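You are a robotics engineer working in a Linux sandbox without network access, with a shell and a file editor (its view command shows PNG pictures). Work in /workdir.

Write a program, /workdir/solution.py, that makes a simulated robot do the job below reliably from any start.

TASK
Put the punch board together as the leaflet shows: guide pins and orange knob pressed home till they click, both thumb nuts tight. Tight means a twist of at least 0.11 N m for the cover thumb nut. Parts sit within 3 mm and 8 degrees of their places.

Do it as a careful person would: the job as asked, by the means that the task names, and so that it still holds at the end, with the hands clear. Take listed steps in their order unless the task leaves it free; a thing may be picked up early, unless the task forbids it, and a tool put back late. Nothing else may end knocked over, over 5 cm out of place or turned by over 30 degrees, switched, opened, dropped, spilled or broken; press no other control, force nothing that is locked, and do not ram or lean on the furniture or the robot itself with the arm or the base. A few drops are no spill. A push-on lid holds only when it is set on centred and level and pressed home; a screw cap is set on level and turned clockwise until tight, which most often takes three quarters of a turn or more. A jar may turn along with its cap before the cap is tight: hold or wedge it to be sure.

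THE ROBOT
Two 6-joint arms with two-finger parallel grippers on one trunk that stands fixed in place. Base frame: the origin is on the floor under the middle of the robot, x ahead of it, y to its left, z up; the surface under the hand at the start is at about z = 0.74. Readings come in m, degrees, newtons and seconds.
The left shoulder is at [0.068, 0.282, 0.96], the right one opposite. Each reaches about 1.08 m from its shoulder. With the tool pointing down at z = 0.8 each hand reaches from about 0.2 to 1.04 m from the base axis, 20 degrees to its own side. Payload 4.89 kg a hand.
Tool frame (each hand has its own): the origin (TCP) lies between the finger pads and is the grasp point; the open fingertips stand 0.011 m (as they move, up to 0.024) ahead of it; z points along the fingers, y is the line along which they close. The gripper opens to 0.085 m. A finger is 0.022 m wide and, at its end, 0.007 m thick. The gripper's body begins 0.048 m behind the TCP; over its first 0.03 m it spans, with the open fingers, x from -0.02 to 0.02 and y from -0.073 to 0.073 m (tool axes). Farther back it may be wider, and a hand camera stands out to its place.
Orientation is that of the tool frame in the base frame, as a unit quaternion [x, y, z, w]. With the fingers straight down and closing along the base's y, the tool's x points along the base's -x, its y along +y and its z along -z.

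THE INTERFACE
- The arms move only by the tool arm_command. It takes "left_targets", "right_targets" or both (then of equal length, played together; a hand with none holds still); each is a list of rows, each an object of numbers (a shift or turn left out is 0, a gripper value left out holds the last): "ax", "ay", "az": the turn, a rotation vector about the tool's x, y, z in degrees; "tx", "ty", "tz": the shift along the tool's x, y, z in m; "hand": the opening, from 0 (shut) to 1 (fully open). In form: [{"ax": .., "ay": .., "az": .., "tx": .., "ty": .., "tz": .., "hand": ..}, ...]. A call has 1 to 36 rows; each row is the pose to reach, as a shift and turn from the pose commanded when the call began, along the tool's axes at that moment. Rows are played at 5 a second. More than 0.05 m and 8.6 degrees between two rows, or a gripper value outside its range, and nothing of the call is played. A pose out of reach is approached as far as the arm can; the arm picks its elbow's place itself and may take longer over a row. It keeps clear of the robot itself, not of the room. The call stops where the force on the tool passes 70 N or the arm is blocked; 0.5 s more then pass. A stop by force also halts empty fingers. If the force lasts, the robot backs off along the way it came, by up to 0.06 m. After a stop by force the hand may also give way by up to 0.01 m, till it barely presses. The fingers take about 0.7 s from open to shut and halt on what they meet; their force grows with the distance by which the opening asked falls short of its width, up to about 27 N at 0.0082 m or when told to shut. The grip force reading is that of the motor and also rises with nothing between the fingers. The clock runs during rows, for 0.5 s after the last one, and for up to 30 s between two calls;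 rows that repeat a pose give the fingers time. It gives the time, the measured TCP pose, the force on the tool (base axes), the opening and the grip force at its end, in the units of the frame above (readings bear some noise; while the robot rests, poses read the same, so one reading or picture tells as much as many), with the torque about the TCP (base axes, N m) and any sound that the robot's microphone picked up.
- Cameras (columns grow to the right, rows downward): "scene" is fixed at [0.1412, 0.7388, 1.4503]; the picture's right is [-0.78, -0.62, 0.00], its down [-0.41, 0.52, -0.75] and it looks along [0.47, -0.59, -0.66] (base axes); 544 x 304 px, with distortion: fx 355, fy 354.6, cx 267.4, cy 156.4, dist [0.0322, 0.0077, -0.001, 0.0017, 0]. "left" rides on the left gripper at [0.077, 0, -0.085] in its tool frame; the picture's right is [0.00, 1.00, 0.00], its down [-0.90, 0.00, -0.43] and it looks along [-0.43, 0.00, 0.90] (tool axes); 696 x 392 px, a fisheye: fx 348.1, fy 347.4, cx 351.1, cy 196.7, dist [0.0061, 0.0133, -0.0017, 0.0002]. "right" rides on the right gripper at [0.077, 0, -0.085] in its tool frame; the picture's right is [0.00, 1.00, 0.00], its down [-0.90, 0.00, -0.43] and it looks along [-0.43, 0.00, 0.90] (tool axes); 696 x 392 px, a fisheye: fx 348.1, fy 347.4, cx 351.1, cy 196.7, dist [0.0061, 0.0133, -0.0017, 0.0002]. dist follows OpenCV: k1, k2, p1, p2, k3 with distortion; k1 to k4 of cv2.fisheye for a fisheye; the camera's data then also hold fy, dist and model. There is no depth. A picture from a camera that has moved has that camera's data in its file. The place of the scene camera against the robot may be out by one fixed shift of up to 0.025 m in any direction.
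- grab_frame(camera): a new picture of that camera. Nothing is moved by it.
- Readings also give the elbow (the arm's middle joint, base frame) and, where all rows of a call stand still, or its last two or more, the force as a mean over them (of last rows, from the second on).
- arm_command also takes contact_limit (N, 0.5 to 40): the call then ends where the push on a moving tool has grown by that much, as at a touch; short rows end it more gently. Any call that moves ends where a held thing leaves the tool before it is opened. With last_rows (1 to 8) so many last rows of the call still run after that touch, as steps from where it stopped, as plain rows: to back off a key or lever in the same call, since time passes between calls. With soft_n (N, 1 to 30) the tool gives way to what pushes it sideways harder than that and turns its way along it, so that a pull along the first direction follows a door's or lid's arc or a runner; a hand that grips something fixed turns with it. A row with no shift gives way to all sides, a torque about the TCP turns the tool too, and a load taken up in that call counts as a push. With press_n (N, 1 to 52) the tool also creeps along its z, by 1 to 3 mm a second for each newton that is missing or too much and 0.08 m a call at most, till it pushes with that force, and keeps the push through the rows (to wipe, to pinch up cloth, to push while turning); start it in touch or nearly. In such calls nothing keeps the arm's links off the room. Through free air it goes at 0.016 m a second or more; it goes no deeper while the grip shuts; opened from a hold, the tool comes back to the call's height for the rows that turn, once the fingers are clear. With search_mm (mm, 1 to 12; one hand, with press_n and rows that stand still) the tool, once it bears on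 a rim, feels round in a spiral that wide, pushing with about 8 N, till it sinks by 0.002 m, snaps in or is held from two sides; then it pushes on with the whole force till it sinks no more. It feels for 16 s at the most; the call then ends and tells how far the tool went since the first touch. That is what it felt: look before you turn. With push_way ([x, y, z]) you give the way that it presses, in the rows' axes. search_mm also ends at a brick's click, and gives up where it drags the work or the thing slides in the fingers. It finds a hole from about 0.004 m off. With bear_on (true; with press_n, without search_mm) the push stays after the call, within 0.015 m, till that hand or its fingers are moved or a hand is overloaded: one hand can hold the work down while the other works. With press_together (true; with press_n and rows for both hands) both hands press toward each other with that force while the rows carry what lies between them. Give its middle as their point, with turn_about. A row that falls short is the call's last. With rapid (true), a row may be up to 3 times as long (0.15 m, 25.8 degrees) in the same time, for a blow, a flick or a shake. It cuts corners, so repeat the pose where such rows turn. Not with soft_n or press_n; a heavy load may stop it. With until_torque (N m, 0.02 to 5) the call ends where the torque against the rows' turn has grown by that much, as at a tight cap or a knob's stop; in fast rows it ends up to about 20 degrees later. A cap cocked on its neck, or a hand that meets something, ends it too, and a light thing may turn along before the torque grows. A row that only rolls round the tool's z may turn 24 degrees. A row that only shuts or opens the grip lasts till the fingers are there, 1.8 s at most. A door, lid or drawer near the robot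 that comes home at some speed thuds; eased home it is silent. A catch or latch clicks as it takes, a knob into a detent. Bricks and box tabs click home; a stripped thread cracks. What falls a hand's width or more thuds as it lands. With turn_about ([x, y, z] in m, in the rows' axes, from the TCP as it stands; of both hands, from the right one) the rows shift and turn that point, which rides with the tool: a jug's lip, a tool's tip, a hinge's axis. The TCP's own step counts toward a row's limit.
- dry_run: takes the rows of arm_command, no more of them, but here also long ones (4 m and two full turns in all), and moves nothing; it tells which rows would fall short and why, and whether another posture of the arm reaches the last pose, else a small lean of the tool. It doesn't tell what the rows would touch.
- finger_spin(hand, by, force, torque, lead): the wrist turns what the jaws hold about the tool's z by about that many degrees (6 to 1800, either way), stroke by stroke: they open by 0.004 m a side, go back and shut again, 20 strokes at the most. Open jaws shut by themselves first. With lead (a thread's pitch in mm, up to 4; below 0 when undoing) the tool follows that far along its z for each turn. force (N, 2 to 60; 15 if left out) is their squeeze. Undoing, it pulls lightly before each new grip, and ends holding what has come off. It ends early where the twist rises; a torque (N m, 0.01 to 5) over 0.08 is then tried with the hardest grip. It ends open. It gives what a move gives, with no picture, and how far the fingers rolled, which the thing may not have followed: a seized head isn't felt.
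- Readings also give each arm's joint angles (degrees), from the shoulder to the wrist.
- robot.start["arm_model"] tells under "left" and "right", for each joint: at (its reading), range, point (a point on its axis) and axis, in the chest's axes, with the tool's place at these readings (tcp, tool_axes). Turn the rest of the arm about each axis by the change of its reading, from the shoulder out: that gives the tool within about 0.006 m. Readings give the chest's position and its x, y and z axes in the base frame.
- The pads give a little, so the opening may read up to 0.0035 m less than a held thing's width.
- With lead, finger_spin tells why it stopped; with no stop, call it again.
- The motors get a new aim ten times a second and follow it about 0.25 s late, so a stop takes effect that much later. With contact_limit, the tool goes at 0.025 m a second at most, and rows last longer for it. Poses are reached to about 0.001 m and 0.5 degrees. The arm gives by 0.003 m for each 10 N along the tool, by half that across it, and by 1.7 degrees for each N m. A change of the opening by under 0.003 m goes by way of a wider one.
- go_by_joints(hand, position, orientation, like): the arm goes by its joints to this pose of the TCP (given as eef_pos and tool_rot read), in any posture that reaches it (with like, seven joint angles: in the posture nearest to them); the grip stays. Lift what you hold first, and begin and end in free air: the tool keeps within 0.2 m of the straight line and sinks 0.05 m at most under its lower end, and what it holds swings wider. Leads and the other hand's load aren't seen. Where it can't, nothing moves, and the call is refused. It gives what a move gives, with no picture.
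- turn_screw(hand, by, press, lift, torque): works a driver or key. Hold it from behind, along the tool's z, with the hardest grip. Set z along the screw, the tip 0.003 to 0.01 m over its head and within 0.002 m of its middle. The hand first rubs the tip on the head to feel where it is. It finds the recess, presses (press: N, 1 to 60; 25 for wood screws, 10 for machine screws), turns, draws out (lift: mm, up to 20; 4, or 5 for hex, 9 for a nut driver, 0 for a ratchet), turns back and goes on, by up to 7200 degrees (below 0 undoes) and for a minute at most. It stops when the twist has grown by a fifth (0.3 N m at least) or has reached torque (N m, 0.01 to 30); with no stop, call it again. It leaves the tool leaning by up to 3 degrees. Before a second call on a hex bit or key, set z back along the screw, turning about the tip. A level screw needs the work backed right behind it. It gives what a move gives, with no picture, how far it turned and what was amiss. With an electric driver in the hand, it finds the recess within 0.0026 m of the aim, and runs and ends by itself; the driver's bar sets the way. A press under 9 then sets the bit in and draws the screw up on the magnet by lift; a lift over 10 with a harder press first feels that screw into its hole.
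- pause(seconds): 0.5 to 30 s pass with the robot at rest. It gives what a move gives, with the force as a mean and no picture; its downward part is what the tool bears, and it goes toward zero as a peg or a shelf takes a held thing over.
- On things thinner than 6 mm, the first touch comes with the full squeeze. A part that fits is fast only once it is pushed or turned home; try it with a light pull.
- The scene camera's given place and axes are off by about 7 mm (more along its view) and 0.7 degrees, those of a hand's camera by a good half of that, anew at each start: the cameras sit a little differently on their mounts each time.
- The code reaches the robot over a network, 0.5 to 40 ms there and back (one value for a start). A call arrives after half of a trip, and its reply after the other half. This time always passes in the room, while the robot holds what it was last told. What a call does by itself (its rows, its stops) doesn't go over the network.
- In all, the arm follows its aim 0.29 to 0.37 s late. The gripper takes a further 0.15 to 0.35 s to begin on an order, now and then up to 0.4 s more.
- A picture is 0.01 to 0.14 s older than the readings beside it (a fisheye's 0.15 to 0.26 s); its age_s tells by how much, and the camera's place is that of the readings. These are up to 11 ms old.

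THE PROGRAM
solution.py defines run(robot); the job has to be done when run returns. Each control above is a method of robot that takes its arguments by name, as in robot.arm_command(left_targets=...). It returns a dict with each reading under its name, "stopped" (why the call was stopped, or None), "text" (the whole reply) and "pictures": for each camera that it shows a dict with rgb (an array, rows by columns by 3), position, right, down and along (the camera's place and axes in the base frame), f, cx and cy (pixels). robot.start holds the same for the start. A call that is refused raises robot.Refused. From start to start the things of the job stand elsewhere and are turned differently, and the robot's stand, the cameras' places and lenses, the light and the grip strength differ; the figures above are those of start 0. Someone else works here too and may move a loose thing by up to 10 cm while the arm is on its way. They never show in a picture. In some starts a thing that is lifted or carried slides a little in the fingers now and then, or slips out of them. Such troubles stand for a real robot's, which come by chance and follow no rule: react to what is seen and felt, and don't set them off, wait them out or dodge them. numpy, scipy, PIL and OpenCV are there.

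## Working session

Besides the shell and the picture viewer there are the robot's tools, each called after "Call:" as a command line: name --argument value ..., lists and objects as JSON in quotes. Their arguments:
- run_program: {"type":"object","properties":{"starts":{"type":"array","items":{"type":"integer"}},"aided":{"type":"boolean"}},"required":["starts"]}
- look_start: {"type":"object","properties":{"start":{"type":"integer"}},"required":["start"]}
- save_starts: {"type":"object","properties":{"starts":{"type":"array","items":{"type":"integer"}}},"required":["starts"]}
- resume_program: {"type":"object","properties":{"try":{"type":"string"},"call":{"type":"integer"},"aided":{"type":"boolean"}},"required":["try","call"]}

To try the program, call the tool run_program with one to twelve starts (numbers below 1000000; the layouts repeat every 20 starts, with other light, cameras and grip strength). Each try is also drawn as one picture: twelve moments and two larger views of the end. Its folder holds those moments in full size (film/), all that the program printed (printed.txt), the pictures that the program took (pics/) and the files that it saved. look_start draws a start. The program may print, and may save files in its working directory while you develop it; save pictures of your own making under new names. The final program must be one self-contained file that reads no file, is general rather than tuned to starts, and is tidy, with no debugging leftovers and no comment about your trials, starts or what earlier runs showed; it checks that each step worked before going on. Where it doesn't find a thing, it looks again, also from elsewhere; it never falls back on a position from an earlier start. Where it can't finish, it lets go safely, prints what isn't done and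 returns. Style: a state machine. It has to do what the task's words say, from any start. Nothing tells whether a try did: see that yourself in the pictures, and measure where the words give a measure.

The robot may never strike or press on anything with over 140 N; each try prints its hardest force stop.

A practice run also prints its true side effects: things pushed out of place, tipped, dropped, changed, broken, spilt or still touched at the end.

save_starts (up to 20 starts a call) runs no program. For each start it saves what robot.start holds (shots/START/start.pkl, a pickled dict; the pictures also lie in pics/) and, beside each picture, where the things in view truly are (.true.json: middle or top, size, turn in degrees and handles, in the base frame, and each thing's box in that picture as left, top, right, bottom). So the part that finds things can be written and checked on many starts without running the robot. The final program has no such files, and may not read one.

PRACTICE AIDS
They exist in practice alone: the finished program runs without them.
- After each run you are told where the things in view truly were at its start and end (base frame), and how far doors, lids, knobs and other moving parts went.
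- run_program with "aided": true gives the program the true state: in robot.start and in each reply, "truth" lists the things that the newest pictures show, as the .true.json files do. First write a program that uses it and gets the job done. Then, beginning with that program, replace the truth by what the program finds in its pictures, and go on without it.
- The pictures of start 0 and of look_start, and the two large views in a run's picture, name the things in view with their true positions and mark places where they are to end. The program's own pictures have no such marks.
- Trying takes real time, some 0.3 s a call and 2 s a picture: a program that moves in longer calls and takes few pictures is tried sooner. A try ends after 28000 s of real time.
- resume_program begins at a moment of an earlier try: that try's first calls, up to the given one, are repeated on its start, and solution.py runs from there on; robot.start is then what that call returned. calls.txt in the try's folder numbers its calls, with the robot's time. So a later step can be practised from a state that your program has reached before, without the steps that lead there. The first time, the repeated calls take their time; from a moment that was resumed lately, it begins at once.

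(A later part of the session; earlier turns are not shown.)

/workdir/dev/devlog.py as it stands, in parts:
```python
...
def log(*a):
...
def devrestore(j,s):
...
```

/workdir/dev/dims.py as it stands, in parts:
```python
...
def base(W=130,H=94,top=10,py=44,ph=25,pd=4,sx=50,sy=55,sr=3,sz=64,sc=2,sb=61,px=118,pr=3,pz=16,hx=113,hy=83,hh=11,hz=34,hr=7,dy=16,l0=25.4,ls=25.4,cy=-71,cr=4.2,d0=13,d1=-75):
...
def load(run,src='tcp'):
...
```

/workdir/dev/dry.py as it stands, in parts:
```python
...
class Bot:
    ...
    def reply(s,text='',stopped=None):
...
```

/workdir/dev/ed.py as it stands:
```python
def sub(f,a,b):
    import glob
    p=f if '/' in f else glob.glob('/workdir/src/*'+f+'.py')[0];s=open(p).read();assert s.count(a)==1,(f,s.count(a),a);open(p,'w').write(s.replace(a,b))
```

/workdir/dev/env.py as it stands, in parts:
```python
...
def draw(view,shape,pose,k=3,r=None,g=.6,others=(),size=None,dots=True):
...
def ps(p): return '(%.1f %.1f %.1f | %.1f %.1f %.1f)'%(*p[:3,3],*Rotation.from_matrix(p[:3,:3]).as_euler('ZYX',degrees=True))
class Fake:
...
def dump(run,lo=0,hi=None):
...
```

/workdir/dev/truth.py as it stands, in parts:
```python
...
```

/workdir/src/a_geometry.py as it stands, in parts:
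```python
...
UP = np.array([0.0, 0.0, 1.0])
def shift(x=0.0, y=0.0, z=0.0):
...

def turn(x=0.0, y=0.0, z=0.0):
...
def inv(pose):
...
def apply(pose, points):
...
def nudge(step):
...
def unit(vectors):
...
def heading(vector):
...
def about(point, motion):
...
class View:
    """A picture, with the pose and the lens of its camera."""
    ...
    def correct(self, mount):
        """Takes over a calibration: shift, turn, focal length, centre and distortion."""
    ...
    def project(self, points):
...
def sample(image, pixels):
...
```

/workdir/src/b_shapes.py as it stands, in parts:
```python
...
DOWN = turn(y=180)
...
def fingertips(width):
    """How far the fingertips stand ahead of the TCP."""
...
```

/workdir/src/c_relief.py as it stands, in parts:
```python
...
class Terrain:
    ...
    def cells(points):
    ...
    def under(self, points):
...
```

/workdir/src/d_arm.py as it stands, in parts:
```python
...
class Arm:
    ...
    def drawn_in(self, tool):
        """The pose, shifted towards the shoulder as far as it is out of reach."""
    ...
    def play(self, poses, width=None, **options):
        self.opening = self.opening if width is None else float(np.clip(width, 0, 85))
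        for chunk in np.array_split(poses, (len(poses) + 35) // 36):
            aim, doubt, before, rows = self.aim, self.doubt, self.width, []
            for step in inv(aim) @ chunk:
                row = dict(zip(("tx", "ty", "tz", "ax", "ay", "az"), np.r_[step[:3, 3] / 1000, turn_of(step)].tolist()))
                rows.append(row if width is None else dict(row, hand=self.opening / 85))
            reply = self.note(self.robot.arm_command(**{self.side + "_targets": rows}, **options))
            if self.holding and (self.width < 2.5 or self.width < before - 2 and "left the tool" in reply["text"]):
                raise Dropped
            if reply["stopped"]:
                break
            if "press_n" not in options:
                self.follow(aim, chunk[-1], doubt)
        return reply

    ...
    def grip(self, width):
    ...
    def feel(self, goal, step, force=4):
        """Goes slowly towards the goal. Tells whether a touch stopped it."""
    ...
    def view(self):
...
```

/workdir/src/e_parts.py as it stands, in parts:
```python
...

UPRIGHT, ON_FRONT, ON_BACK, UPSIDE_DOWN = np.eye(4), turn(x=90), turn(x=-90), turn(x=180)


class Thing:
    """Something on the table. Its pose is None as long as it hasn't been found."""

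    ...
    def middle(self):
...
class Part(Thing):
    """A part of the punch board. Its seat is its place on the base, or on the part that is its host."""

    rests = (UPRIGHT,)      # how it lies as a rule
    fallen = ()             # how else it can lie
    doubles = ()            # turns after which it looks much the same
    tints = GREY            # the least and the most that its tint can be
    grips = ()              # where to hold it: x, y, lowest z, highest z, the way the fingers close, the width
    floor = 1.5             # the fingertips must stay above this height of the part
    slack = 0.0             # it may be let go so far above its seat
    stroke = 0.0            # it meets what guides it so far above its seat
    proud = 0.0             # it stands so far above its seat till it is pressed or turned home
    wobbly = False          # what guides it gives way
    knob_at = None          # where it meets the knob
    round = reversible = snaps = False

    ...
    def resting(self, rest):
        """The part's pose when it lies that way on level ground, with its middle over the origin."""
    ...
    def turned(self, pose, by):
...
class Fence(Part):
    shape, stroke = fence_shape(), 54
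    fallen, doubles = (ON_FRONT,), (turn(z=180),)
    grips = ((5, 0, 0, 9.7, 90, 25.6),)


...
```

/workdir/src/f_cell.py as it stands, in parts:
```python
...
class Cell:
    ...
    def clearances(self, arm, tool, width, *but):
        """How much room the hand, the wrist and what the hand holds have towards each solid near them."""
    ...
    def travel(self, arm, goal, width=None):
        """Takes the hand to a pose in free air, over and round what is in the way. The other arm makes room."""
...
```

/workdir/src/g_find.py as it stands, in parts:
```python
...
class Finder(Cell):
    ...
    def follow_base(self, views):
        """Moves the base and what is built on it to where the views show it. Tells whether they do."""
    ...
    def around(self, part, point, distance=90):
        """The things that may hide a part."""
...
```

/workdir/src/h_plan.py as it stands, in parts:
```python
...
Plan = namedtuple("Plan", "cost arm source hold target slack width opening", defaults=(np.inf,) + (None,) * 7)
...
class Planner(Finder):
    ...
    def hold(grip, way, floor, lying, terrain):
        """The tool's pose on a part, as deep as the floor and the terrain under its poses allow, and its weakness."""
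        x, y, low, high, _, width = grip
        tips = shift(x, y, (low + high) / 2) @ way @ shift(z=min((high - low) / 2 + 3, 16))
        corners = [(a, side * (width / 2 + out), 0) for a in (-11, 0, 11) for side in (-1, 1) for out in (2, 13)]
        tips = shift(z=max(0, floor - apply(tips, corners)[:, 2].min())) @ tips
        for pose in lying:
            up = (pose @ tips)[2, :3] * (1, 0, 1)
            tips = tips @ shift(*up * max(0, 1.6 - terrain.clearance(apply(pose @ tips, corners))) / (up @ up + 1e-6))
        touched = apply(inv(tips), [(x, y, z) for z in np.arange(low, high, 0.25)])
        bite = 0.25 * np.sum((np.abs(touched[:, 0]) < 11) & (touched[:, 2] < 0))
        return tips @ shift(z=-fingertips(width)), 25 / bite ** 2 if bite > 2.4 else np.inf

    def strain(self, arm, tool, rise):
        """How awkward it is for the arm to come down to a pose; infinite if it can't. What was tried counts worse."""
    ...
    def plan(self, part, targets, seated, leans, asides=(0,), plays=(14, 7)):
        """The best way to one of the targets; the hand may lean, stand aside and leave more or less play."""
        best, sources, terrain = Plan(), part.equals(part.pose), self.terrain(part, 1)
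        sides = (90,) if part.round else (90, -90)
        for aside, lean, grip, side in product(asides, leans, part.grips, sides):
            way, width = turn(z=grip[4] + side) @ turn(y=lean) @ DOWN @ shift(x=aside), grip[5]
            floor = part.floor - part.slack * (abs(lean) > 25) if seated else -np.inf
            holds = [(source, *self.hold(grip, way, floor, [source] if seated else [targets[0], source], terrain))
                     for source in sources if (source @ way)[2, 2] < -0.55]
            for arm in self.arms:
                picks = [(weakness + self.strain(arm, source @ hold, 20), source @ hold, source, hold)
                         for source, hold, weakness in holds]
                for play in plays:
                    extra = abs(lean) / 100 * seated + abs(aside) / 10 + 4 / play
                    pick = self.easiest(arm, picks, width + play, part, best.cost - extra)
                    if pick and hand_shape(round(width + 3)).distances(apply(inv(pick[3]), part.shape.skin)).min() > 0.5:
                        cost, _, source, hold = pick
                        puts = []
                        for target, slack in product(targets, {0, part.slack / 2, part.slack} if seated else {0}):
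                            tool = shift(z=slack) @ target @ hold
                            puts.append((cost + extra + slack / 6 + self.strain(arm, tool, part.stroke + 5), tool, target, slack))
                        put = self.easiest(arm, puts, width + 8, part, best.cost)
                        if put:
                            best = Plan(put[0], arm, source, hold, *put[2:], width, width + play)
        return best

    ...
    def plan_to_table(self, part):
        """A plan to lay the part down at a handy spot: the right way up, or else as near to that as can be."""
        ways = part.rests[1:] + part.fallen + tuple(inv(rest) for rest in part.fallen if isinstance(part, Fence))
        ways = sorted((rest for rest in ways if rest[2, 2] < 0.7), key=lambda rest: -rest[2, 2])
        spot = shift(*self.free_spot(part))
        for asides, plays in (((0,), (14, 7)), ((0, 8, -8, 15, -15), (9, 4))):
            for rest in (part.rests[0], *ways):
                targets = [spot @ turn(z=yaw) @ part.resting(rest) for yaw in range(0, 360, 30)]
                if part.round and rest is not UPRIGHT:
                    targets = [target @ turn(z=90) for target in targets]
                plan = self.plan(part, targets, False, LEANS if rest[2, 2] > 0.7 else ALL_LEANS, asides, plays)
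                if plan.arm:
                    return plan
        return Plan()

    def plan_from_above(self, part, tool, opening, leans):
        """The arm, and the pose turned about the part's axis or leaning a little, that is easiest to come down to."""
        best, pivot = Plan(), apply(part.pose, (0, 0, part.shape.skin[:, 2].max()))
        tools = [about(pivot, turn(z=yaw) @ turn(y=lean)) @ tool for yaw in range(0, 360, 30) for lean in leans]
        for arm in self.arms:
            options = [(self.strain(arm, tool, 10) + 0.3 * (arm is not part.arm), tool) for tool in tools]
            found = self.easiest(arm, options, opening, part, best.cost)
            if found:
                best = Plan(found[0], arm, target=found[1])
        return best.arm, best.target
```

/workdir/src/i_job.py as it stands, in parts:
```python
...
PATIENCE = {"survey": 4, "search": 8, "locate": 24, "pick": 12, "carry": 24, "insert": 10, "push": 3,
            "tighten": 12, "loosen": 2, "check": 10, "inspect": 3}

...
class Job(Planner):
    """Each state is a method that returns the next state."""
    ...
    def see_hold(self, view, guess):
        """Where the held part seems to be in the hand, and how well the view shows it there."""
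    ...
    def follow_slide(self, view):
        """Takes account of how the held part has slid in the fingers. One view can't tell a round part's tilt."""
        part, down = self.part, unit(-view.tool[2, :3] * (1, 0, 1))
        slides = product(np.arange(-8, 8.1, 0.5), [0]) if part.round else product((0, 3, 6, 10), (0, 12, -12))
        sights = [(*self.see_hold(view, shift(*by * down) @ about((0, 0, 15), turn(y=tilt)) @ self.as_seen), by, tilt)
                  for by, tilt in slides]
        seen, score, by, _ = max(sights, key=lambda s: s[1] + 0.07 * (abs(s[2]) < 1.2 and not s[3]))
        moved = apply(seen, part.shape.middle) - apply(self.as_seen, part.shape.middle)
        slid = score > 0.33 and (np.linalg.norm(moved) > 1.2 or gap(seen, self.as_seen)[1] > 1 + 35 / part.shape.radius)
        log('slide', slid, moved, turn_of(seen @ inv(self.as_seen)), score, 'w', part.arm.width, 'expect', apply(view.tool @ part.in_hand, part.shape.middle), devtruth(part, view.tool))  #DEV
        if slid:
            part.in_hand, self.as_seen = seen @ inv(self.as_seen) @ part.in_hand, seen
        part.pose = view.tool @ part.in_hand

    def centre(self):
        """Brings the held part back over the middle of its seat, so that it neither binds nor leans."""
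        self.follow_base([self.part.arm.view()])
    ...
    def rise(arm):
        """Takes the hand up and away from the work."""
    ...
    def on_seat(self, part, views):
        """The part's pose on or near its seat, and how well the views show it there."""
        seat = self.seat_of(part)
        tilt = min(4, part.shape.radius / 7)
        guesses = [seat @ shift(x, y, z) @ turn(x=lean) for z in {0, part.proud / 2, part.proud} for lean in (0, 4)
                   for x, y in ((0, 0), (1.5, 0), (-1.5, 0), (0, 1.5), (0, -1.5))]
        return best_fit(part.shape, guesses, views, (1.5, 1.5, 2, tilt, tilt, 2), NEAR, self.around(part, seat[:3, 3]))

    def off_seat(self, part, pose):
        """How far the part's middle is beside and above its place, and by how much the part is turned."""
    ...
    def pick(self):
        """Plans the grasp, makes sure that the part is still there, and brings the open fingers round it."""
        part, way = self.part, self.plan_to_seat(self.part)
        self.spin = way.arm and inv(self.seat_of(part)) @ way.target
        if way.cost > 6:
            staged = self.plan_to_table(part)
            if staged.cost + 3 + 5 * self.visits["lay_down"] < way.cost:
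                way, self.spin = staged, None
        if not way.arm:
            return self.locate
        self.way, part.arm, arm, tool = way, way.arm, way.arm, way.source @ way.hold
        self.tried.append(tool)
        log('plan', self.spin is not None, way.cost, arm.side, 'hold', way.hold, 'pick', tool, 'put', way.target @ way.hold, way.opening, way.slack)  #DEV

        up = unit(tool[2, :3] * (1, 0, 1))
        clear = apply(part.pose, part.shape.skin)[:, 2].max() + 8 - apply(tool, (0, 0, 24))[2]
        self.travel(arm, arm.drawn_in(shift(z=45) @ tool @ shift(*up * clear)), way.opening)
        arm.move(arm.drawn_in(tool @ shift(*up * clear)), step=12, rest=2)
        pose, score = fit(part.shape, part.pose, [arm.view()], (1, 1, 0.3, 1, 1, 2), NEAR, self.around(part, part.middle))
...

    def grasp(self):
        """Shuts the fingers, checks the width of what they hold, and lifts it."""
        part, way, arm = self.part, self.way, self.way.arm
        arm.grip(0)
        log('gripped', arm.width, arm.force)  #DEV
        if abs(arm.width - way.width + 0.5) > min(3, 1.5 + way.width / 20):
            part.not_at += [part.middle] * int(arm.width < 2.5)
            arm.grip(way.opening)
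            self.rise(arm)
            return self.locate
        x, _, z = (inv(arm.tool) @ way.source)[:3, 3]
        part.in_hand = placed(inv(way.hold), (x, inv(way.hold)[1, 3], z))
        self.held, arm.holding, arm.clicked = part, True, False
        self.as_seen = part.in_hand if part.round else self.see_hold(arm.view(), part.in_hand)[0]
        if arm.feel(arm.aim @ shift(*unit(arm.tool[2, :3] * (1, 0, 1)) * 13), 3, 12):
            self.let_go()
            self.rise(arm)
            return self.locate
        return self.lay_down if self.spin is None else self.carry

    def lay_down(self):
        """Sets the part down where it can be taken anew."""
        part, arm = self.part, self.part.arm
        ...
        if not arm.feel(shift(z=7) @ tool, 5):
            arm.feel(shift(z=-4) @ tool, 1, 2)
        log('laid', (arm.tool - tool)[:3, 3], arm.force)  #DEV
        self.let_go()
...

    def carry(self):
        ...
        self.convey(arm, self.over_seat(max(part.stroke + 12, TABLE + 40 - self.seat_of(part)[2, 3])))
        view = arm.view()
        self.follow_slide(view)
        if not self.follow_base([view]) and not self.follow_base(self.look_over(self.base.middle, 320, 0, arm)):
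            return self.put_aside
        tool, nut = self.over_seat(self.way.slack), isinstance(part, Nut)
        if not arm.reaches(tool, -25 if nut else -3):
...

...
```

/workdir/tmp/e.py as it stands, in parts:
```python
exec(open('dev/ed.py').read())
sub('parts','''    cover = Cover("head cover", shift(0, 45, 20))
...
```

```bash
cd /workdir && cp -r src src_v3 && cat > tmp/e1.py <<'E'
exec(open('dev/ed.py').read())
# fence turned about the middle of its holes
sub('parts','''    fallen, doubles = (ON_FRONT,), (turn(z=180),)
    grips = ((5, 0''','''    fallen, doubles = (ON_FRONT,), (turn(z=180), shift(x=10) @ turn(z=180))
    grips = ((5, 0''')
sub('job','''                   for x, y in ((0, 0), (1.5, 0), (-1.5, 0), (0, 1.5), (0, -1.5))]
''','''                   for x, y in ((0, 0), (1.5, 0), (-1.5, 0), (0, 1.5), (0, -1.5))]
        guesses += [part.turned(seat, by) for by in part.doubles if not part.round]
''')
# shut no farther than the full grip needs
sub('job','''        arm.grip(0)
''','''        arm.grip(way.width - 11)
''')
sub('job','int(arm.width < 2.5)','int(arm.width < arm.opening + 2.5)')
sub('arm','''            if self.holding and (self.width < 2.5 or self.width < before - 2 and "left the tool" in reply["text"]):
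                raise Dropped
''','''            slipped = self.width < before - 2 and "left the tool" in reply["text"]
            if self.holding and (slipped or self.width < self.opening + 2.5):
                raise Dropped
''')
# slides
sub('job','''        """Takes account of how the held part has slid in the fingers. One view can't tell a round part's tilt."""
        part, down = self.part, unit(-view.tool[2, :3] * (1, 0, 1))
        slides = product(np.arange(-8, 8.1, 0.5), [0]) if part.round else product((0, 3, 6, 10), (0, 12, -12))
        sights = [(*self.see_hold(view, shift(*by * down) @ about((0, 0, 15), turn(y=tilt)) @ self.as_seen), by, tilt)
                  for by, tilt in slides]
        seen, score, by, _ = max(sights, key=lambda s: s[1] + 0.07 * (abs(s[2]) < 1.2 and not s[3]))
''','''        """Takes account of how the held part has slid in the fingers, and tells whether the view shows that.

        One view can't tell a round part's tilt; a round part is therefore left to the sense of touch.
        """
        part, down = self.part, unit(-view.tool[2, :3] * (1, 0, 1))

        def likeliest(*slides):
            sights = [(*self.see_hold(view, shift(*by * down) @ about((0, 0, 15), nudge((x, 0, 0, 0, tilt, 0)))
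                                      @ self.as_seen), abs(by) < 1.2 and not tilt) for by, x, tilt in product(*slides)]
            return max(sights, key=lambda sight: sight[1] + 0.07 * sight[2])[:2]

        if part.round:
            seen, score = likeliest(np.arange(-8, 6 + part.shape.radius / 4, 0.5), [0], [0])
        else:
            seen, score = likeliest((0, 3, 6, 10), [0], (0, 12, -12))
            if score < 0.55:
                seen, score = likeliest(range(-6, 28, 3), range(-9, 10, 3), range(-24, 25, 12))
''')
sub('job','''        part.pose = view.tool @ part.in_hand

''','''        part.pose = view.tool @ part.in_hand
        return part.round or score > 0.42

''')
E
python3 tmp/e1.py && cat > tmp/f63.py <<'E'
exec(open('dev/env.py').read())
V,T,D=dump('016_start63',99,104);S=D['snaps']
s=[s for s in S if s['state']=='carry' and s['part']==8][0];j=Job(Fake(63));_ST['echo']=1
for v in V[1:4]:
    devrestore(j,s);p=j.part;t0=time.time();_ST['truth']=v.truth;print(j.follow_slide(v),p.middle,time.time()-t0)
V,T,D=dump('015_start76',144,149);S=D['snaps']
s=[s for s in S if s['state']=='carry' and s['part']==12][0];j=Job(Fake(76))
for v in V[0:2]:
    devrestore(j,s);p=j.part;t0=time.time();_ST['truth']=v.truth;print(j.follow_slide(v),p.middle,time.time()-t0)
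V,T,D=dump('016_start79',91,93);S=D['snaps']
s=[s for s in S if s['state']=='next_part' and s['part']==7][0];j=Job(Fake(79));devrestore(j,s);p=j.part
pose,sc=j.on_seat(p,V);print(sc,j.off_seat(p,pose))
E
python3 tmp/f63.py; python3 dev/refind.py locate 016_start79:84
```

```text
[0 t0 v0] slide True [ 7.93 -0.22 17.13] [ 0.5  -0.72 -0.3 ] 0.65 w 85.10 expect [820.81 119.48 831.42] TRUE [821. 116. 813.] tilt 2 z [0.794, 0.831]
True [821.16 116.24 812.83] 14.365540742874146
[0 t0 v0] slide True [ 8.2  -0.27 17.13] [ 0.81 -0.73 -0.22] 0.77 w 85.10 expect [791.04 126.52 831.82] TRUE [791. 123. 813.] tilt 2 z [0.794, 0.832]
True [790.93 123.08 813.15] 13.848542213439941
[0 t0 v0] slide True [ 8.13 -0.27 17.18] [ 0.74 -0.71 -0.18] 0.74 w 85.10 expect [777.26 127.99 833.12] TRUE [777. 125. 814.] tilt 2 z [0.795, 0.833]
True [777.17 124.61 814.41] 13.0020592212677
[0 t0 v0] slide True [-0.01  0.24 13.5 ] [ 0.  0. -0.] 0.57 w 85.10 expect [ 732.81 -166.2   836.25] TRUE [ 728. -167.  827.] tilt 0 z [0.774, 0.881]
True [ 732.77 -166.01  822.75] 0.793994665145874
[0 t0 v0] slide True [-0.01  0.2  13.5 ] [ 0.  0. -0.] 0.56 w 85.10 expect [ 732.91 -166.1   834.25] TRUE [ 728. -167.  826.] tilt 0 z [0.772, 0.879]
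True [ 732.88 -165.96  820.75] 0.8066837787628174
0.8518265384720266 (np.float64(9.727180249730495), np.float64(-0.07279582901821868), np.float64(179.80930214051747))
016_start79 84 centimetre fence tilt 5 0.85 False ('true', 6, array([0.2, 0.5, 0. ])) 2s
```

```bash
cd /workdir && cat > tmp/f76.py <<'E'
exec(open('dev/env.py').read())
ims=[]
for run,n in (('015_start76',144),('016_start74',138),('016_start79',123)):
    V,T,D=dump(run,n,n+1);S=D['snaps'];v=V[0]
    s=[s for s in S if s['state']=='carry' and s['part']==12][0];j=Job(Fake(76));devrestore(j,s);p=j.part
    xs=np.arange(-6,8,2);zs=np.arange(-6,16,2)
    print(run,xs);A=np.array([[j.see_hold(v,shift(x,0,z)@j.as_seen)[1] for x in xs] for z in zs])
    for z,a in zip(zs,A): print('%3d'%z,a)
    g=shift(4.9,0,10.6) if n==144 else np.eye(4)
    ims.append(cv2.resize(draw(v,p.shape,v.tool@g@j.as_seen,size=500),(500,500)))
cv2.imwrite('tmp/a.png',np.hstack(ims)[...,::-1])
E
python3 tmp/f76.py
```

```text
015_start76 [-6 -4 -2  0  2  4  6]
 -6 [0.14 0.16 0.19 0.27 0.37 0.41 0.38]
 -4 [0.15 0.16 0.24 0.26 0.34 0.34 0.37]
 -2 [0.15 0.25 0.26 0.32 0.34 0.37 0.34]
  0 [0.18 0.27 0.24 0.37 0.29 0.34 0.33]
  2 [0.2  0.18 0.31 0.24 0.29 0.31 0.37]
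  4 [0.23 0.33 0.23 0.25 0.28 0.36 0.48]
  6 [0.24 0.24 0.24 0.28 0.34 0.4  0.49]
  8 [0.22 0.19 0.26 0.3  0.36 0.49 0.53]
 10 [0.19 0.23 0.27 0.33 0.43 0.61 0.5 ]
 12 [0.21 0.25 0.32 0.39 0.5  0.5  0.45]
 14 [0.24 0.34 0.38 0.49 0.49 0.47 0.45]
016_start74 [-6 -4 -2  0  2  4  6]
 -6 [0.32 0.41 0.49 0.54 0.51 0.44 0.24]
 -4 [0.4  0.41 0.52 0.68 0.5  0.4  0.28]
 -2 [0.43 0.47 0.54 0.61 0.5  0.32 0.34]
  0 [0.47 0.55 0.68 0.55 0.45 0.28 0.35]
  2 [0.48 0.51 0.56 0.48 0.38 0.27 0.3 ]
  4 [0.45 0.55 0.47 0.45 0.35 0.3  0.28]
  6 [0.34 0.46 0.47 0.4  0.32 0.33 0.28]
  8 [0.41 0.38 0.4  0.38 0.33 0.3  0.33]
 10 [0.33 0.33 0.38 0.42 0.45 0.33 0.26]
 12 [0.28 0.32 0.4  0.4  0.4  0.31 0.26]
 14 [0.34 0.37 0.48 0.39 0.38 0.27 0.24]
016_start79 [-6 -4 -2  0  2  4  6]
 -6 [0.24 0.34 0.37 0.47 0.47 0.43 0.29]
 -4 [0.31 0.4  0.56 0.55 0.45 0.37 0.28]
 -2 [0.4  0.49 0.47 0.51 0.51 0.3  0.29]
  0 [0.36 0.46 0.55 0.47 0.32 0.29 0.34]
  2 [0.45 0.48 0.5  0.37 0.38 0.29 0.28]
  4 [0.42 0.41 0.38 0.41 0.37 0.34 0.29]
  6 [0.32 0.4  0.4  0.4  0.39 0.36 0.27]
  8 [0.3  0.34 0.38 0.43 0.39 0.34 0.32]
 10 [0.37 0.34 0.38 0.42 0.43 0.29 0.3 ]
 12 [0.31 0.33 0.41 0.41 0.35 0.29 0.26]
 14 [0.31 0.39 0.46 0.36 0.34 0.31 0.24]
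```

```bash
cd /workdir && cat > tmp/e2.py <<'E'
exec(open('dev/ed.py').read())
sub('job','likeliest(range(-6, 28, 3), range(-9, 10, 3), range(-24, 25, 12))','likeliest(range(-6, 28, 4), range(-8, 9, 4), range(-24, 25, 12))')
sub('job','''        view = arm.view()
        self.follow_slide(view)
        if not self.follow_base([view]) and''','''        view = arm.view()
        if not self.follow_slide(view):
            part.in_hand = shift(*-20 * arm.tool[2, :3]) @ part.in_hand
            return self.put_aside
        if not self.follow_base([view]) and''')
sub('job','''            arm.feel(shift(z=-4) @ tool, 1, 2)
''','''            arm.feel(shift(z=-24) @ tool, 1, 2)
''')
sub('job','''        if not way.arm:
            return self.locate
''','''        if not way.arm:
            return self.shove
''')
sub('job','''    def grasp(self):
''','''    def shove(self):
        """Pushes a part into the open with the shut fingers, if they can't get round it where it lies."""
        arm, start, end = self.plan_to_shove(self.part)
        if not arm:
            return self.locate
        log('shove', arm.side, start, end)  #DEV
        self.tried.append(start)
        self.travel(arm, arm.drawn_in(shift(z=60) @ start), 0)
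        if not arm.feel(shift(z=12) @ start, 5) and not arm.feel(start, 1, 2):
            arm.feel(end, 2, 3)
            self.last_seen = self.part.middle + (arm.tool - start)[:3, 3]
        log('shoved', arm.tool, arm.force)  #DEV
        self.rise(arm)
        return self.search

    def grasp(self):
''')
sub('plan','''    def plan_from_above(''','''    def lanes(self, part):
        """The free lanes for shut fingers that push the part, each its cost, its start and its length; best first."""
        terrain, skin = self.terrain(part), apply(part.pose, part.shape.skin)
        ground = terrain.under(skin).min()
        room = cv2.distanceTransform(np.uint8(terrain.heights < ground + 2), cv2.DIST_L2, 5)
        walls = [heading(thing.pose[:3, 0]) + yaw for thing in self.around(part, part.middle, 40) for yaw in (0, 90)]
        lanes = []
        for yaw, back, aside, length in product([*range(0, 180, 15), *walls], (0, 180), (0, 5, -5, 9.5, -9.5),
                                                (20, 40, 70, 110)):
            frame = shift(*part.middle[:2], ground + 1.6) @ turn(z=yaw + back)
            start = frame @ shift(apply(inv(frame), skin)[:, 0].min() - 14, aside)
            tips = apply(start, [(x, y, 0) for x in range(-8, length + 16, 3) for y in (-11, 0, 11)])
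            track = apply(frame, [(x, 0, 0) for x in range(length)])
            if room[terrain.cells(tips)].min() > 0 and room[terrain.cells(track)].min() > 1.5:
                gain = np.minimum(room[terrain.cells(skin + length * frame[:3, 0])], 25).mean()
                lanes.append((length / 20 + abs(aside) / 3 - gain, start, length + 6))
        return sorted(lanes, key=lambda lane: lane[0])

    def plan_to_shove(self, part):
        """The arm, and the poses between which its shut fingers push the part to where it has more room."""
        best = Plan()
        for (cost, frame, length), side, lean in product(self.lanes(part)[:40], (90, -90), (0, 12, 25)):
            tips = about(frame[:3, 3], turn(y=-lean)) @ frame @ turn(z=side) @ DOWN
            start = shift(z=13 * np.sin(np.radians(lean))) @ tips @ shift(z=-fingertips(0))
            poses = [shift(*by * frame[:3, 0]) @ start for by in np.linspace(0, length, 5)]
            for arm in self.arms:
                total = cost + lean / 2 + 4 * self.strain(arm, start, 20) + self.strain(arm, poses[-1], 20)
                if total < best.cost and all(self.clearances(arm, pose, 0, part).min() > 0.4 for pose in poses):
                    best = Plan(total, arm, start, target=poses[-1])
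        return best.arm, best.source, best.target

    def plan_from_above(''')
sub('job','"tighten": 12, "loosen": 2,','"shove": 6, "tighten": 12, "loosen": 2,')
E
python3 tmp/e2.py && cat > tmp/f67.py <<'E'
exec(open('dev/env.py').read());cv2.setNumThreads(1)
V,T,D=dump('016_start67',50,51);S=D['snaps']
s=[s for s in S if s['state']=='pick' and s['part']==1][1];j=Job(Fake(67));devrestore(j,s);p=j.part
def go(name):
    t0=time.time();c=j.plan_to_table(p).cost;t1=time.time();a,b,e=j.plan_to_shove(p);print(name,p.middle,'%.1f'%c,a and (a.side,ps(b),(e-b)[:3,3]),'%.1f %.1f'%(t1-t0,time.time()-t1))
go('real')
B=j.base.pose
for k in (1,3,9,12):
  devrestore(j,s);p=j.parts[k];r={1:3.1,3:5.9,9:11.1,12:6.1}[k]
  for name,T in (('side',B@shift(-129.8-r,0)),('side2',B@shift(129.8+r,-20)),('back',B@shift(-20,93.9+r)@turn(z=90)),('front',B@shift(60,-93.9-r)@turn(z=90)),('board',j.boards[0].pose@shift(0,-120-r)@turn(z=90)),('by die',B@shift(25+r,55,10)),('in notch',B@shift(0,42-r,9.5)@turn(z=90))):
    p.pose=T@p.resting(ON_FRONT);go(p.name+' '+name)
E
python3 tmp/f67.py
```

```text
real [658.36 173.88 743.  ] inf ('right', '(689.1 176.8 765.7 | -84.5 0.0 180.0)', array([-75.65,  -7.3 ,   0.  ])) 2.0 0.5
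left guide pin side [723.07 170.45 743.08] inf ('right', '(689.6 176.8 765.7 | -84.5 0.0 180.0)', array([25.88,  2.5 ,  0.  ])) 1.8 0.2
left guide pin side2 [728.71 -96.04 743.  ] inf ('left', '(762.2 -102.4 765.7 | 95.5 0.0 180.0)', array([-115.46,  -11.15,    0.  ])) 2.0 0.2
left guide pin back [830.47  67.39 743.06] inf ('left', '(843.1 35.7 765.7 | -174.5 0.0 -180.0)', array([-2.5 , 25.88,  0.  ])) 2.0 0.3
left guide pin front [645.06 -30.88 743.02] inf ('right', '(632.5 0.8 765.7 | -174.5 0.0 -180.0)', array([  7.3 , -75.65,   0.  ])) 1.9 0.3
left guide pin board [572.01 324.92 742.99] inf ('left', '(562.5 357.7 765.7 | 180.0 0.0 180.0)', array([  0., -26.,   0.])) 1.9 0.2
left guide pin by die [793.29  15.48 753.04] inf None 1.7 0.1
left guide pin in notch [774.56  41.9  752.55] inf ('right', '(768.3 8.4 775.6 | -174.3 0.0 180.0)', array([-7.49, 75.63,  0.  ])) 1.5 0.3
left spring side [722.8  173.23 745.89] inf ('left', '(743.9 182.7 765.7 | 90.0 0.0 180.0)', array([-26.,   0.,   0.])) 1.0 0.2
left spring side2 [728.98 -98.83 745.8 ] inf ('left', '(750.4 -106.3 765.7 | 95.5 0.0 180.0)', array([-115.46,  -11.15,    0.  ])) 1.3 0.3
left spring back [833.26  67.66 745.86] inf ('left', '(842.8 46.5 765.7 | 180.0 0.0 180.0)', array([  0., 116.,   0.])) 1.3 0.3
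left spring front [642.27 -31.15 745.82] inf ('right', '(632.8 -10.0 765.7 | 180.0 0.0 180.0)', array([  0., -76.,   0.])) 1.4 0.3
left spring board [569.21 324.92 745.79] inf ('left', '(559.7 304.3 765.7 | -179.9 0.0 -180.0)', array([-0.03, 26.  ,  0.  ])) 1.3 0.3
left spring by die [793.56  12.69 755.84] inf None 1.2 0.1
left spring in notch [771.78  41.63 755.35] inf ('left', '(762.3 62.8 775.6 | 180.0 0.0 180.0)', array([  0., -76.,   0.])) 1.3 0.5
left thumb nut side [722.3  178.41 751.09] inf ('left', '(744.1 183.4 765.7 | 90.1 0.0 180.0)', array([-26.  ,  -0.03,   0.  ])) 1.0 0.2
left thumb nut side2 [ 729.48 -104.01  751.  ] inf ('left', '(751.3 -113.5 765.7 | 90.0 0.0 180.0)', array([-116.,    0.,    0.])) 2.3 0.5
left thumb nut back [838.44  68.16 751.07] 2.2 ('left', '(841.8 92.2 765.7 | -165.0 0.0 -180.0)', array([ 19.67, -73.41,   0.  ])) 0.8 0.5
left thumb nut front [637.1  -31.65 751.01] 1.3 ('right', '(632.1 -9.8 765.7 | 180.0 0.0 180.0)', array([  0., -76.,   0.])) 0.9 0.4
left thumb nut board [564.01 324.91 750.99] 0.9 ('left', '(560.8 349.7 765.7 | 165.0 0.0 180.0)', array([ -6.73, -25.11,   0.  ])) 0.8 0.4
left thumb nut by die [794.06   7.51 761.04] 8.0 None 0.8 2.8
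left thumb nut in notch [766.6   41.13 760.55] 1.7 ('left', '(761.6 63.0 775.6 | 180.0 0.0 180.0)', array([  0., -76.,   0.])) 0.9 0.6
stylus side [722.78 173.43 746.09] inf None 4.8 0.1
stylus side2 [729.   -99.03 746.  ] inf ('left', '(796.1 -102.1 765.7 | 95.5 0.0 180.0)', array([-115.46,  -11.15,    0.  ])) 4.8 0.3
stylus back [833.46  67.68 746.06] inf ('left', '(836.4 134.8 765.7 | -174.3 0.0 -180.0)', array([  2.56, -25.87,   0.  ])) 4.7 0.3
stylus front [642.07 -31.17 746.02] inf ('right', '(626.2 34.1 765.7 | -174.5 0.0 -180.0)', array([  4.42, -45.79,   0.  ])) 4.8 0.3
stylus board [569.01 324.92 745.99] inf ('left', '(559.4 391.4 765.7 | -179.9 0.0 -180.0)', array([  0.03, -26.  ,   0.  ])) 4.7 0.2
stylus by die [793.58  12.49 756.04] inf None 4.8 0.1
stylus in notch [771.58  41.61 755.55] inf ('left', '(762.1 108.4 775.6 | 180.0 0.0 180.0)', array([   0., -116.,    0.])) 4.8 0.6
```

```bash
cd /workdir && cat > tmp/e3.py <<'E'
exec(open('dev/ed.py').read())
import re
p='/workdir/src/h_plan.py';s=open(p).read()
a=s.index('    def lanes(');b=s.index('    def plan_from_above(')
s=s[:a]+'''    def lanes(self, part):
        """The lanes along which shut fingers can push the part: their cost, the fingertips' pose and their stroke."""
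        terrain, skin = self.terrain(part), apply(part.pose, part.shape.skin)
        ground, top = terrain.under(skin).min(), skin[:, 2].max()
        room = cv2.distanceTransform(np.uint8(terrain.heights < ground + 2), cv2.DIST_L2, 5)
        walls = [heading(thing.pose[:3, 0]) for thing in self.around(part, part.middle, 40)]
        for yaw, quarter, length in product([*range(0, 90, 15), *walls], range(0, 360, 90), (12, 22, 40, 70, 110, 160)):
            frame = shift(*part.middle[:2]) @ turn(z=yaw + quarter)
            if room[terrain.cells(apply(frame, [(x, 0, 0) for x in range(length)]))].min() < 1.5:
                continue
            gain = np.minimum(room[terrain.cells(skin + length * frame[:3, 0])], 22).mean()
            for aside, (spin, deep, wide) in product((0, 6, -6, 9.5, -9.5), ((90, 8, 11), (0, 11, 7.5))):
                start = frame @ shift(apply(inv(frame), skin)[:, 0].min() - deep - 6, aside)
                swept = [(x, y, 0) for x in range(-deep, length + deep + 8, 2) for y in np.linspace(-wide, wide, 5)]
                z = terrain.under(apply(start, swept)).max() + 0.8
                z = max(z, ground + (1.6 if spin else 3.6))
                if z < top - 0.7:
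                    cost = length / 30 + abs(aside) / 3 + 30 / wide + 8 / (top - z) - gain
                    yield cost, shift(z=z) @ start @ turn(z=spin), (length + 6) * frame[:3, 0]

    def plan_to_shove(self, part):
        """The arm, and the poses between which its shut fingers push the part to where it has more room."""
        best, lanes = Plan(), sorted(self.lanes(part), key=lambda lane: lane[0])
        for (cost, tips, stroke), spin, lean, arm in product(lanes[:60], (0, 180), (0, 12, 25), self.arms):
            start = about(tips[:3, 3], shift(z=lean / 4.5) @ turn(y=-lean)) @ tips @ turn(z=spin) @ DOWN
            poses = [shift(*share * stroke) @ start @ shift(z=-fingertips(0)) for share in np.linspace(0, 1, 7)]
            cost += lean / 2 + 4 * self.strain(arm, poses[0], 20) + self.strain(arm, poses[-1], 20)
            if cost < best.cost and all(self.clearances(arm, pose, 0, part).min() > 0.4 for pose in poses):
                best = Plan(cost, arm, poses[0], target=poses[-1])
        return best.arm, best.source, best.target

'''+s[b:]
open(p,'w').write(s)
E
python3 tmp/e3.py && sed -i 's/c=j.plan_to_table(p).cost/c=0/' tmp/f67.py && python3 tmp/f67.py
```

```text
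real [658.36 173.88 743.  ] 0.0 ('right', '(689.1 176.8 765.7 | -84.5 0.0 180.0)', array([-75.65,  -7.3 ,   0.  ])) 0.0 1.2
left guide pin side [723.07 170.45 743.08] 0.0 ('left', '(758.1 179.9 767.7 | -174.5 0.0 180.0)', array([-165.23,  -15.95,    0.  ])) 0.0 0.6
left guide pin side2 [728.71 -96.04 743.  ] 0.0 ('left', '(762.2 -102.4 765.7 | 95.5 0.0 180.0)', array([-115.46,  -11.15,    0.  ])) 0.0 0.5
left guide pin back [830.47  67.39 743.06] 0.0 ('left', '(836.7 100.9 765.7 | -174.3 0.0 -180.0)', array([  1.77, -17.91,   0.  ])) 0.0 1.1
left guide pin front [645.06 -30.88 743.02] 0.0 ('left', '(635.6 4.9 767.7 | 90.0 0.0 180.0)', array([  0., -76.,   0.])) 0.0 0.8
left guide pin board [572.01 324.92 742.99] 0.0 ('left', '(562.5 357.7 765.7 | 180.0 0.0 180.0)', array([  0., -18.,   0.])) 0.0 0.7
left guide pin by die [793.29  15.48 753.04] 0.0 None 0.0 0.0
left guide pin in notch [774.56  41.9  752.55] 0.0 ('right', '(761.9 73.6 775.6 | -174.3 0.0 -180.0)', array([  16.36, -165.19,    0.  ])) 0.0 1.2
left spring side [722.8  173.23 745.89] 0.0 ('left', '(701.7 177.2 770.9 | 95.5 0.0 -180.0)', array([165.23,  15.95,   0.  ])) 0.0 0.8
left spring side2 [728.98 -98.83 745.8 ] 0.0 ('left', '(750.4 -106.3 765.7 | 95.5 0.0 180.0)', array([-115.46,  -11.15,    0.  ])) 0.0 0.8
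left spring back [833.26  67.66 745.86] 0.0 ('left', '(821.9 48.0 775.0 | 150.0 0.0 180.0)', array([23.  , 39.84,  0.  ])) 0.0 1.6
left spring front [642.27 -31.15 745.82] 0.0 ('left', '(639.4 -57.2 767.7 | 105.0 0.0 -180.0)', array([-30.02, 112.05,   0.  ])) 0.0 1.0
left spring board [569.21 324.92 745.79] 0.0 ('left', '(589.8 319.4 770.9 | -105.0 0.0 -180.0)', array([-27.05,   7.25,   0.  ])) 0.0 1.2
left spring by die [793.56  12.69 755.84] 0.0 None 0.0 0.1
left spring in notch [771.78  41.63 755.35] 0.0 ('left', '(762.3 62.8 775.6 | 180.0 0.0 180.0)', array([  0., -76.,   0.])) 0.0 1.2
left thumb nut side [722.3  178.41 751.09] 0.0 ('left', '(701.4 176.4 775.0 | 95.5 0.0 -180.0)', array([165.23,  15.95,   0.  ])) 0.0 0.8
left thumb nut side2 [ 729.48 -104.01  751.  ] 0.0 ('right', '(706.2 -97.8 774.9 | -105.0 0.0 180.0)', array([ 44.43, -11.91,   0.  ])) 0.0 1.0
left thumb nut back [838.44  68.16 751.07] 0.0 ('left', '(825.7 46.1 774.9 | 150.0 0.0 180.0)', array([23.  , 39.84,  0.  ])) 0.0 1.5
left thumb nut front [637.1  -31.65 751.01] 0.0 ('left', '(659.3 -18.8 774.9 | 120.0 0.0 180.0)', array([-24.25, -14.  ,   0.  ])) 0.0 1.1
left thumb nut board [564.01 324.91 750.99] 0.0 ('right', '(587.0 311.6 770.9 | -120.0 0.0 -180.0)', array([-24.25,  14.  ,   0.  ])) 0.0 1.2
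left thumb nut by die [794.06   7.51 761.04] 0.0 ('left', '(810.2 27.8 784.5 | 120.0 0.0 180.0)', array([-39.84, -23.  ,   0.  ])) 0.0 3.6
left thumb nut in notch [766.6   41.13 760.55] 0.0 ('left', '(788.8 54.0 784.5 | 120.0 0.0 180.0)', array([-24.25, -14.  ,   0.  ])) 0.0 1.6
stylus side [722.78 173.43 746.09] 0.0 ('left', '(656.0 173.0 770.9 | 95.5 0.0 -180.0)', array([165.23,  15.95,   0.  ])) 0.0 1.0
stylus side2 [729.   -99.03 746.  ] 0.0 ('right', '(694.3 -64.3 774.9 | -135.0 0.0 -180.0)', array([ 19.8, -19.8,   0. ])) 0.0 1.2
stylus back [833.46  67.68 746.06] 0.0 ('left', '(801.3 123.3 775.0 | -150.0 0.0 -180.0)', array([ 38.  , -65.82,   0.  ])) 0.0 1.8
stylus front [642.07 -31.17 746.02] 0.0 ('left', '(678.9 5.6 774.9 | 135.0 0.0 180.0)', array([-32.53, -32.53,   0.  ])) 0.0 1.3
stylus board [569.01 324.92 745.99] 0.0 ('right', '(606.9 294.2 770.9 | -129.0 0.0 -180.0)', array([-35.75,  28.95,   0.  ])) 0.0 1.5
stylus by die [793.58  12.49 756.04] 0.0 None 0.0 0.1
stylus in notch [771.58  41.61 755.55] 0.0 ('left', '(762.1 108.4 775.6 | 180.0 0.0 180.0)', array([   0., -116.,    0.])) 0.0 1.7
```

```bash
cd /workdir && cat > tmp/e4.py <<'E'
exec(open('dev/ed.py').read())
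import re
p='/workdir/src/e_parts.py';s=open(p).read()
def conv(m):
    G=eval(m[1]);o=[]
    for x,y,lo,hi,w,width in G:
        z=round((lo+hi)/2,2);z=int(z) if z==int(z) else z;h=round(hi-lo,2);h=int(h) if h==int(h) else h
        f=(f'shift({x}, {y}, {z})' if x or y else f'shift(z={z})')+(' @ ALONG_Y' if w else '')
        o.append(f'Grip({f}, {h}, {width})')
    return '    grips = ('+', '.join(o)+(',)' if len(o)==1 else ')')+'\n'
s=re.sub(r'    grips = (\(\(.*\))\n',conv,s);open(p,'w').write(s)
sub('parts','''turn(x=-90), turn(x=180)
''','''turn(x=-90), turn(x=180)

Grip = namedtuple("Grip", "frame height width")     # the fingers close along the frame's x; its z is the height's
ALONG_Y, BY_THE_ENDS = turn(z=90), turn(y=90)
''')
sub('parts','# where to hold it: x, y, lowest z, highest z, the way the fingers close, the width','# where it can be held')
sub('parts','23.5, 6),)','23.5, 6), Grip(shift(z=18.75) @ BY_THE_ENDS, 6, 37.5))')
sub('parts','13, 11.6),)','13, 11.6), Grip(shift(z=7) @ BY_THE_ENDS, 11, 13.8))')
sub('plan','''        x, y, low, high, _, width = grip
        tips = shift(x, y, (low + high) / 2) @ way @ shift(z=min((high - low) / 2 + 3, 16))
''','''        frame, height, width = grip
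        tips = way @ shift(z=min(height / 2 + 3, 16))
''')
sub('plan','apply(inv(tips), [(x, y, z) for z in np.arange(low, high, 0.25)])','apply(inv(tips) @ frame, np.outer(np.arange(-height / 2, height / 2, 0.25), UP))')
sub('plan','turn(z=grip[4] + side) @ turn(y=lean) @ DOWN @ shift(x=aside), grip[5]','grip.frame @ turn(z=side) @ turn(y=lean) @ DOWN @ shift(x=aside), grip.width')
sub('plan','(0, 8, -8, 15, -15), (9, 4)','(0, 8, -8, 9.7, -9.7, 15, -15), (9, 4)')
sub('plan','cost = length / 30 +','cost = abs(length - 40) / 30 +')
E
python3 tmp/e4.py && grep -n "grips" src/e_parts.py && cat > tmp/f67.py <<'E'
exec(open('dev/env.py').read());cv2.setNumThreads(1)
V,T,D=dump('016_start67',50,51);S=D['snaps']
s=[s for s in S if s['state']=='pick' and s['part']==1][1];j=Job(Fake(67));devrestore(j,s);p=j.part
def go(name):
    t0=time.time();c=j.plan_to_table(p);t1=time.time()
    if c.arm: print(name,'plan %.1f'%c.cost,c.width,ps(c.source@c.hold),'%.1f'%(t1-t0));return
    a,b,e=j.plan_to_shove(p);print(name,p.middle,a and (a.side,ps(b),(e-b)[:3,3]),'%.1f %.1f'%(t1-t0,time.time()-t1))
go('real')
B=j.base.pose
for k in (1,3):
  devrestore(j,s);p=j.parts[k];r={1:3.1,3:5.9,9:11.1,12:6.1}[k]
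  for name,T in (('side',B@shift(-129.8-r,0)),('side2',B@shift(129.8+r,-20)),('back',B@shift(-20,93.9+r)@turn(z=90)),('back10',B@shift(-20,93.9+r+3)@turn(z=100)),('back30',B@shift(-20,93.9+r+9)@turn(z=120)),('front',B@shift(60,-93.9-r)@turn(z=90)),('board',j.boards[0].pose@shift(0,-120-r)@turn(z=90)),('by die',B@shift(25+r,55,10)),('in notch',B@shift(0,42-r,9.5)@turn(z=90))):
    p.pose=T@p.resting(ON_FRONT);go(p.name+' '+name)
E
python3 tmp/f67.py
```

```text
38:    grips = ()              # where it can be held
83:    grips = (Grip(shift(0, 11, 9.9) @ ALONG_Y, 9.8, 26), Grip(shift(0, 9, 7.4), 14.8, 48))
91:    grips = (Grip(shift(z=23.75) @ ALONG_Y, 23.5, 6), Grip(shift(z=18.75) @ BY_THE_ENDS, 6, 37.5))
98:    grips = (Grip(shift(z=7) @ ALONG_Y, 13, 11.6), Grip(shift(z=7) @ BY_THE_ENDS, 11, 13.8))
105:    grips = (Grip(shift(0, -1, 24.05), 9.9, 44), Grip(shift(0, -8.4, 24.05) @ ALONG_Y, 9.9, 38.8))
111:    grips = (Grip(shift(5, 0, 4.85) @ ALONG_Y, 9.7, 25.6),)
125:    grips = (Grip(shift(z=23.5) @ ALONG_Y, 19, 51.8),)
131:    grips = (Grip(shift(z=8) @ ALONG_Y, 10, 22),)
138:    grips = (Grip(shift(z=10.7) @ ALONG_Y, 21.4, 30),)
144:    grips = (Grip(shift(z=51) @ ALONG_Y, 42, 12),)
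real [658.36 173.88 743.  ] ('right', '(689.1 176.8 765.7 | -84.5 0.0 180.0)', array([-75.65,  -7.3 ,   0.  ])) 5.6 1.0
left guide pin side plan 6.4 37.5 (722.6 175.2 766.8 | -84.5 15.0 -180.0) 15.0
left guide pin side2 plan 4.0 37.5 (729.6 -105.7 764.4 | 95.5 0.0 180.0) 16.8
left guide pin back plan 5.0 37.5 (841.3 68.4 764.5 | -174.5 0.0 180.0) 10.9
left guide pin back10 [833.46  67.68 743.06] ('left', '(843.0 35.2 765.7 | 180.0 0.0 180.0)', array([  0., 116.,   0.])) 5.3 1.0
left guide pin back30 plan 4.0 6 (851.1 52.0 765.9 | 125.5 -0.0 -180.0) 5.1
left guide pin front plan 4.1 37.5 (635.4 -31.8 764.5 | -174.5 0.0 180.0) 13.3
left guide pin board [572.01 324.92 742.99] ('left', '(562.5 357.7 765.7 | 180.0 0.0 180.0)', array([  0., -18.,   0.])) 4.6 0.6
left guide pin by die plan 2.4 37.5 (793.3 15.5 774.5 | -84.5 0.0 -180.0) 3.7
left guide pin in notch plan 5.7 37.5 (763.7 40.8 774.5 | -174.5 0.0 180.0) 7.2
left spring side plan 4.3 13.8 (721.7 186.0 768.2 | 95.5 30.0 180.0) 7.7
left spring side2 plan 4.3 13.8 (730.3 -111.5 768.2 | 95.5 -30.0 180.0) 7.1
left spring back plan 2.4 13.8 (842.9 68.7 766.0 | -174.5 0.0 180.0) 15.6
left spring back10 plan 2.4 13.8 (845.6 70.6 766.0 | -164.5 0.0 180.0) 15.7
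left spring back30 plan 2.5 13.8 (850.1 74.2 766.0 | -144.5 0.0 180.0) 18.6
left spring front plan 4.1 13.8 (629.6 -32.3 768.2 | -174.5 30.0 180.0) 8.5
left spring board plan 3.0 13.8 (561.7 325.0 768.3 | -179.9 15.0 -180.0) 4.9
left spring by die plan 3.5 13.8 (794.4 2.7 778.2 | -84.5 30.0 -180.0) 6.9
left spring in notch plan 4.7 13.8 (757.6 40.4 776.5 | -174.5 45.0 180.0) 5.1
```

```bash
cd /workdir && cat > tmp/ruler.py <<'E'
exec(open('dev/env.py').read());cv2.setNumThreads(1)
C=[]
for d in sorted(glob.glob('runs/01[356]*/dump.pkl')):
    run=d.split('/')[1];D=pickle.load(open(d,'rb'));S=D['snaps']
    for a,b in zip(S,S[1:]):
        if a['state']=='locate' and b['state']=='pick' and a['part'] in (6,7):
            V=[]
            for x in D['views'][a['v']:b['v']]:
                v=View.__new__(View);v.__dict__.update(x);v.rgb=cv2.imdecode(v.rgb,-1);v.blind=cv2.imdecode(v.blind,-1);v.correct(D['mounts'][v.side]);V.append(v)
            C.append((run,a['part'],b['things'][4+a['part']]['pose'],V))
pickle.dump(C,open('tmp/fences.pkl','wb'));print(len(C))
g=np.stack(np.meshgrid(np.arange(-51,51,.25),np.arange(13,-13,-.25),[9.7]),-1)[:,:,0]
ims=[np.clip(sample(V[0].rgb,V[0].project(apply(P,g))),0,255).astype(np.uint8) for r,k,P,V in sorted(C,key=lambda c:c[1])]
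ims=ims[:16]+ims[-16:]
cv2.imwrite('tmp/a.png',np.vstack([np.hstack(ims[i:i+4]) for i in range(0,32,4)])[...,::-1])
E
python3 tmp/ruler.py
```

```text
40
```

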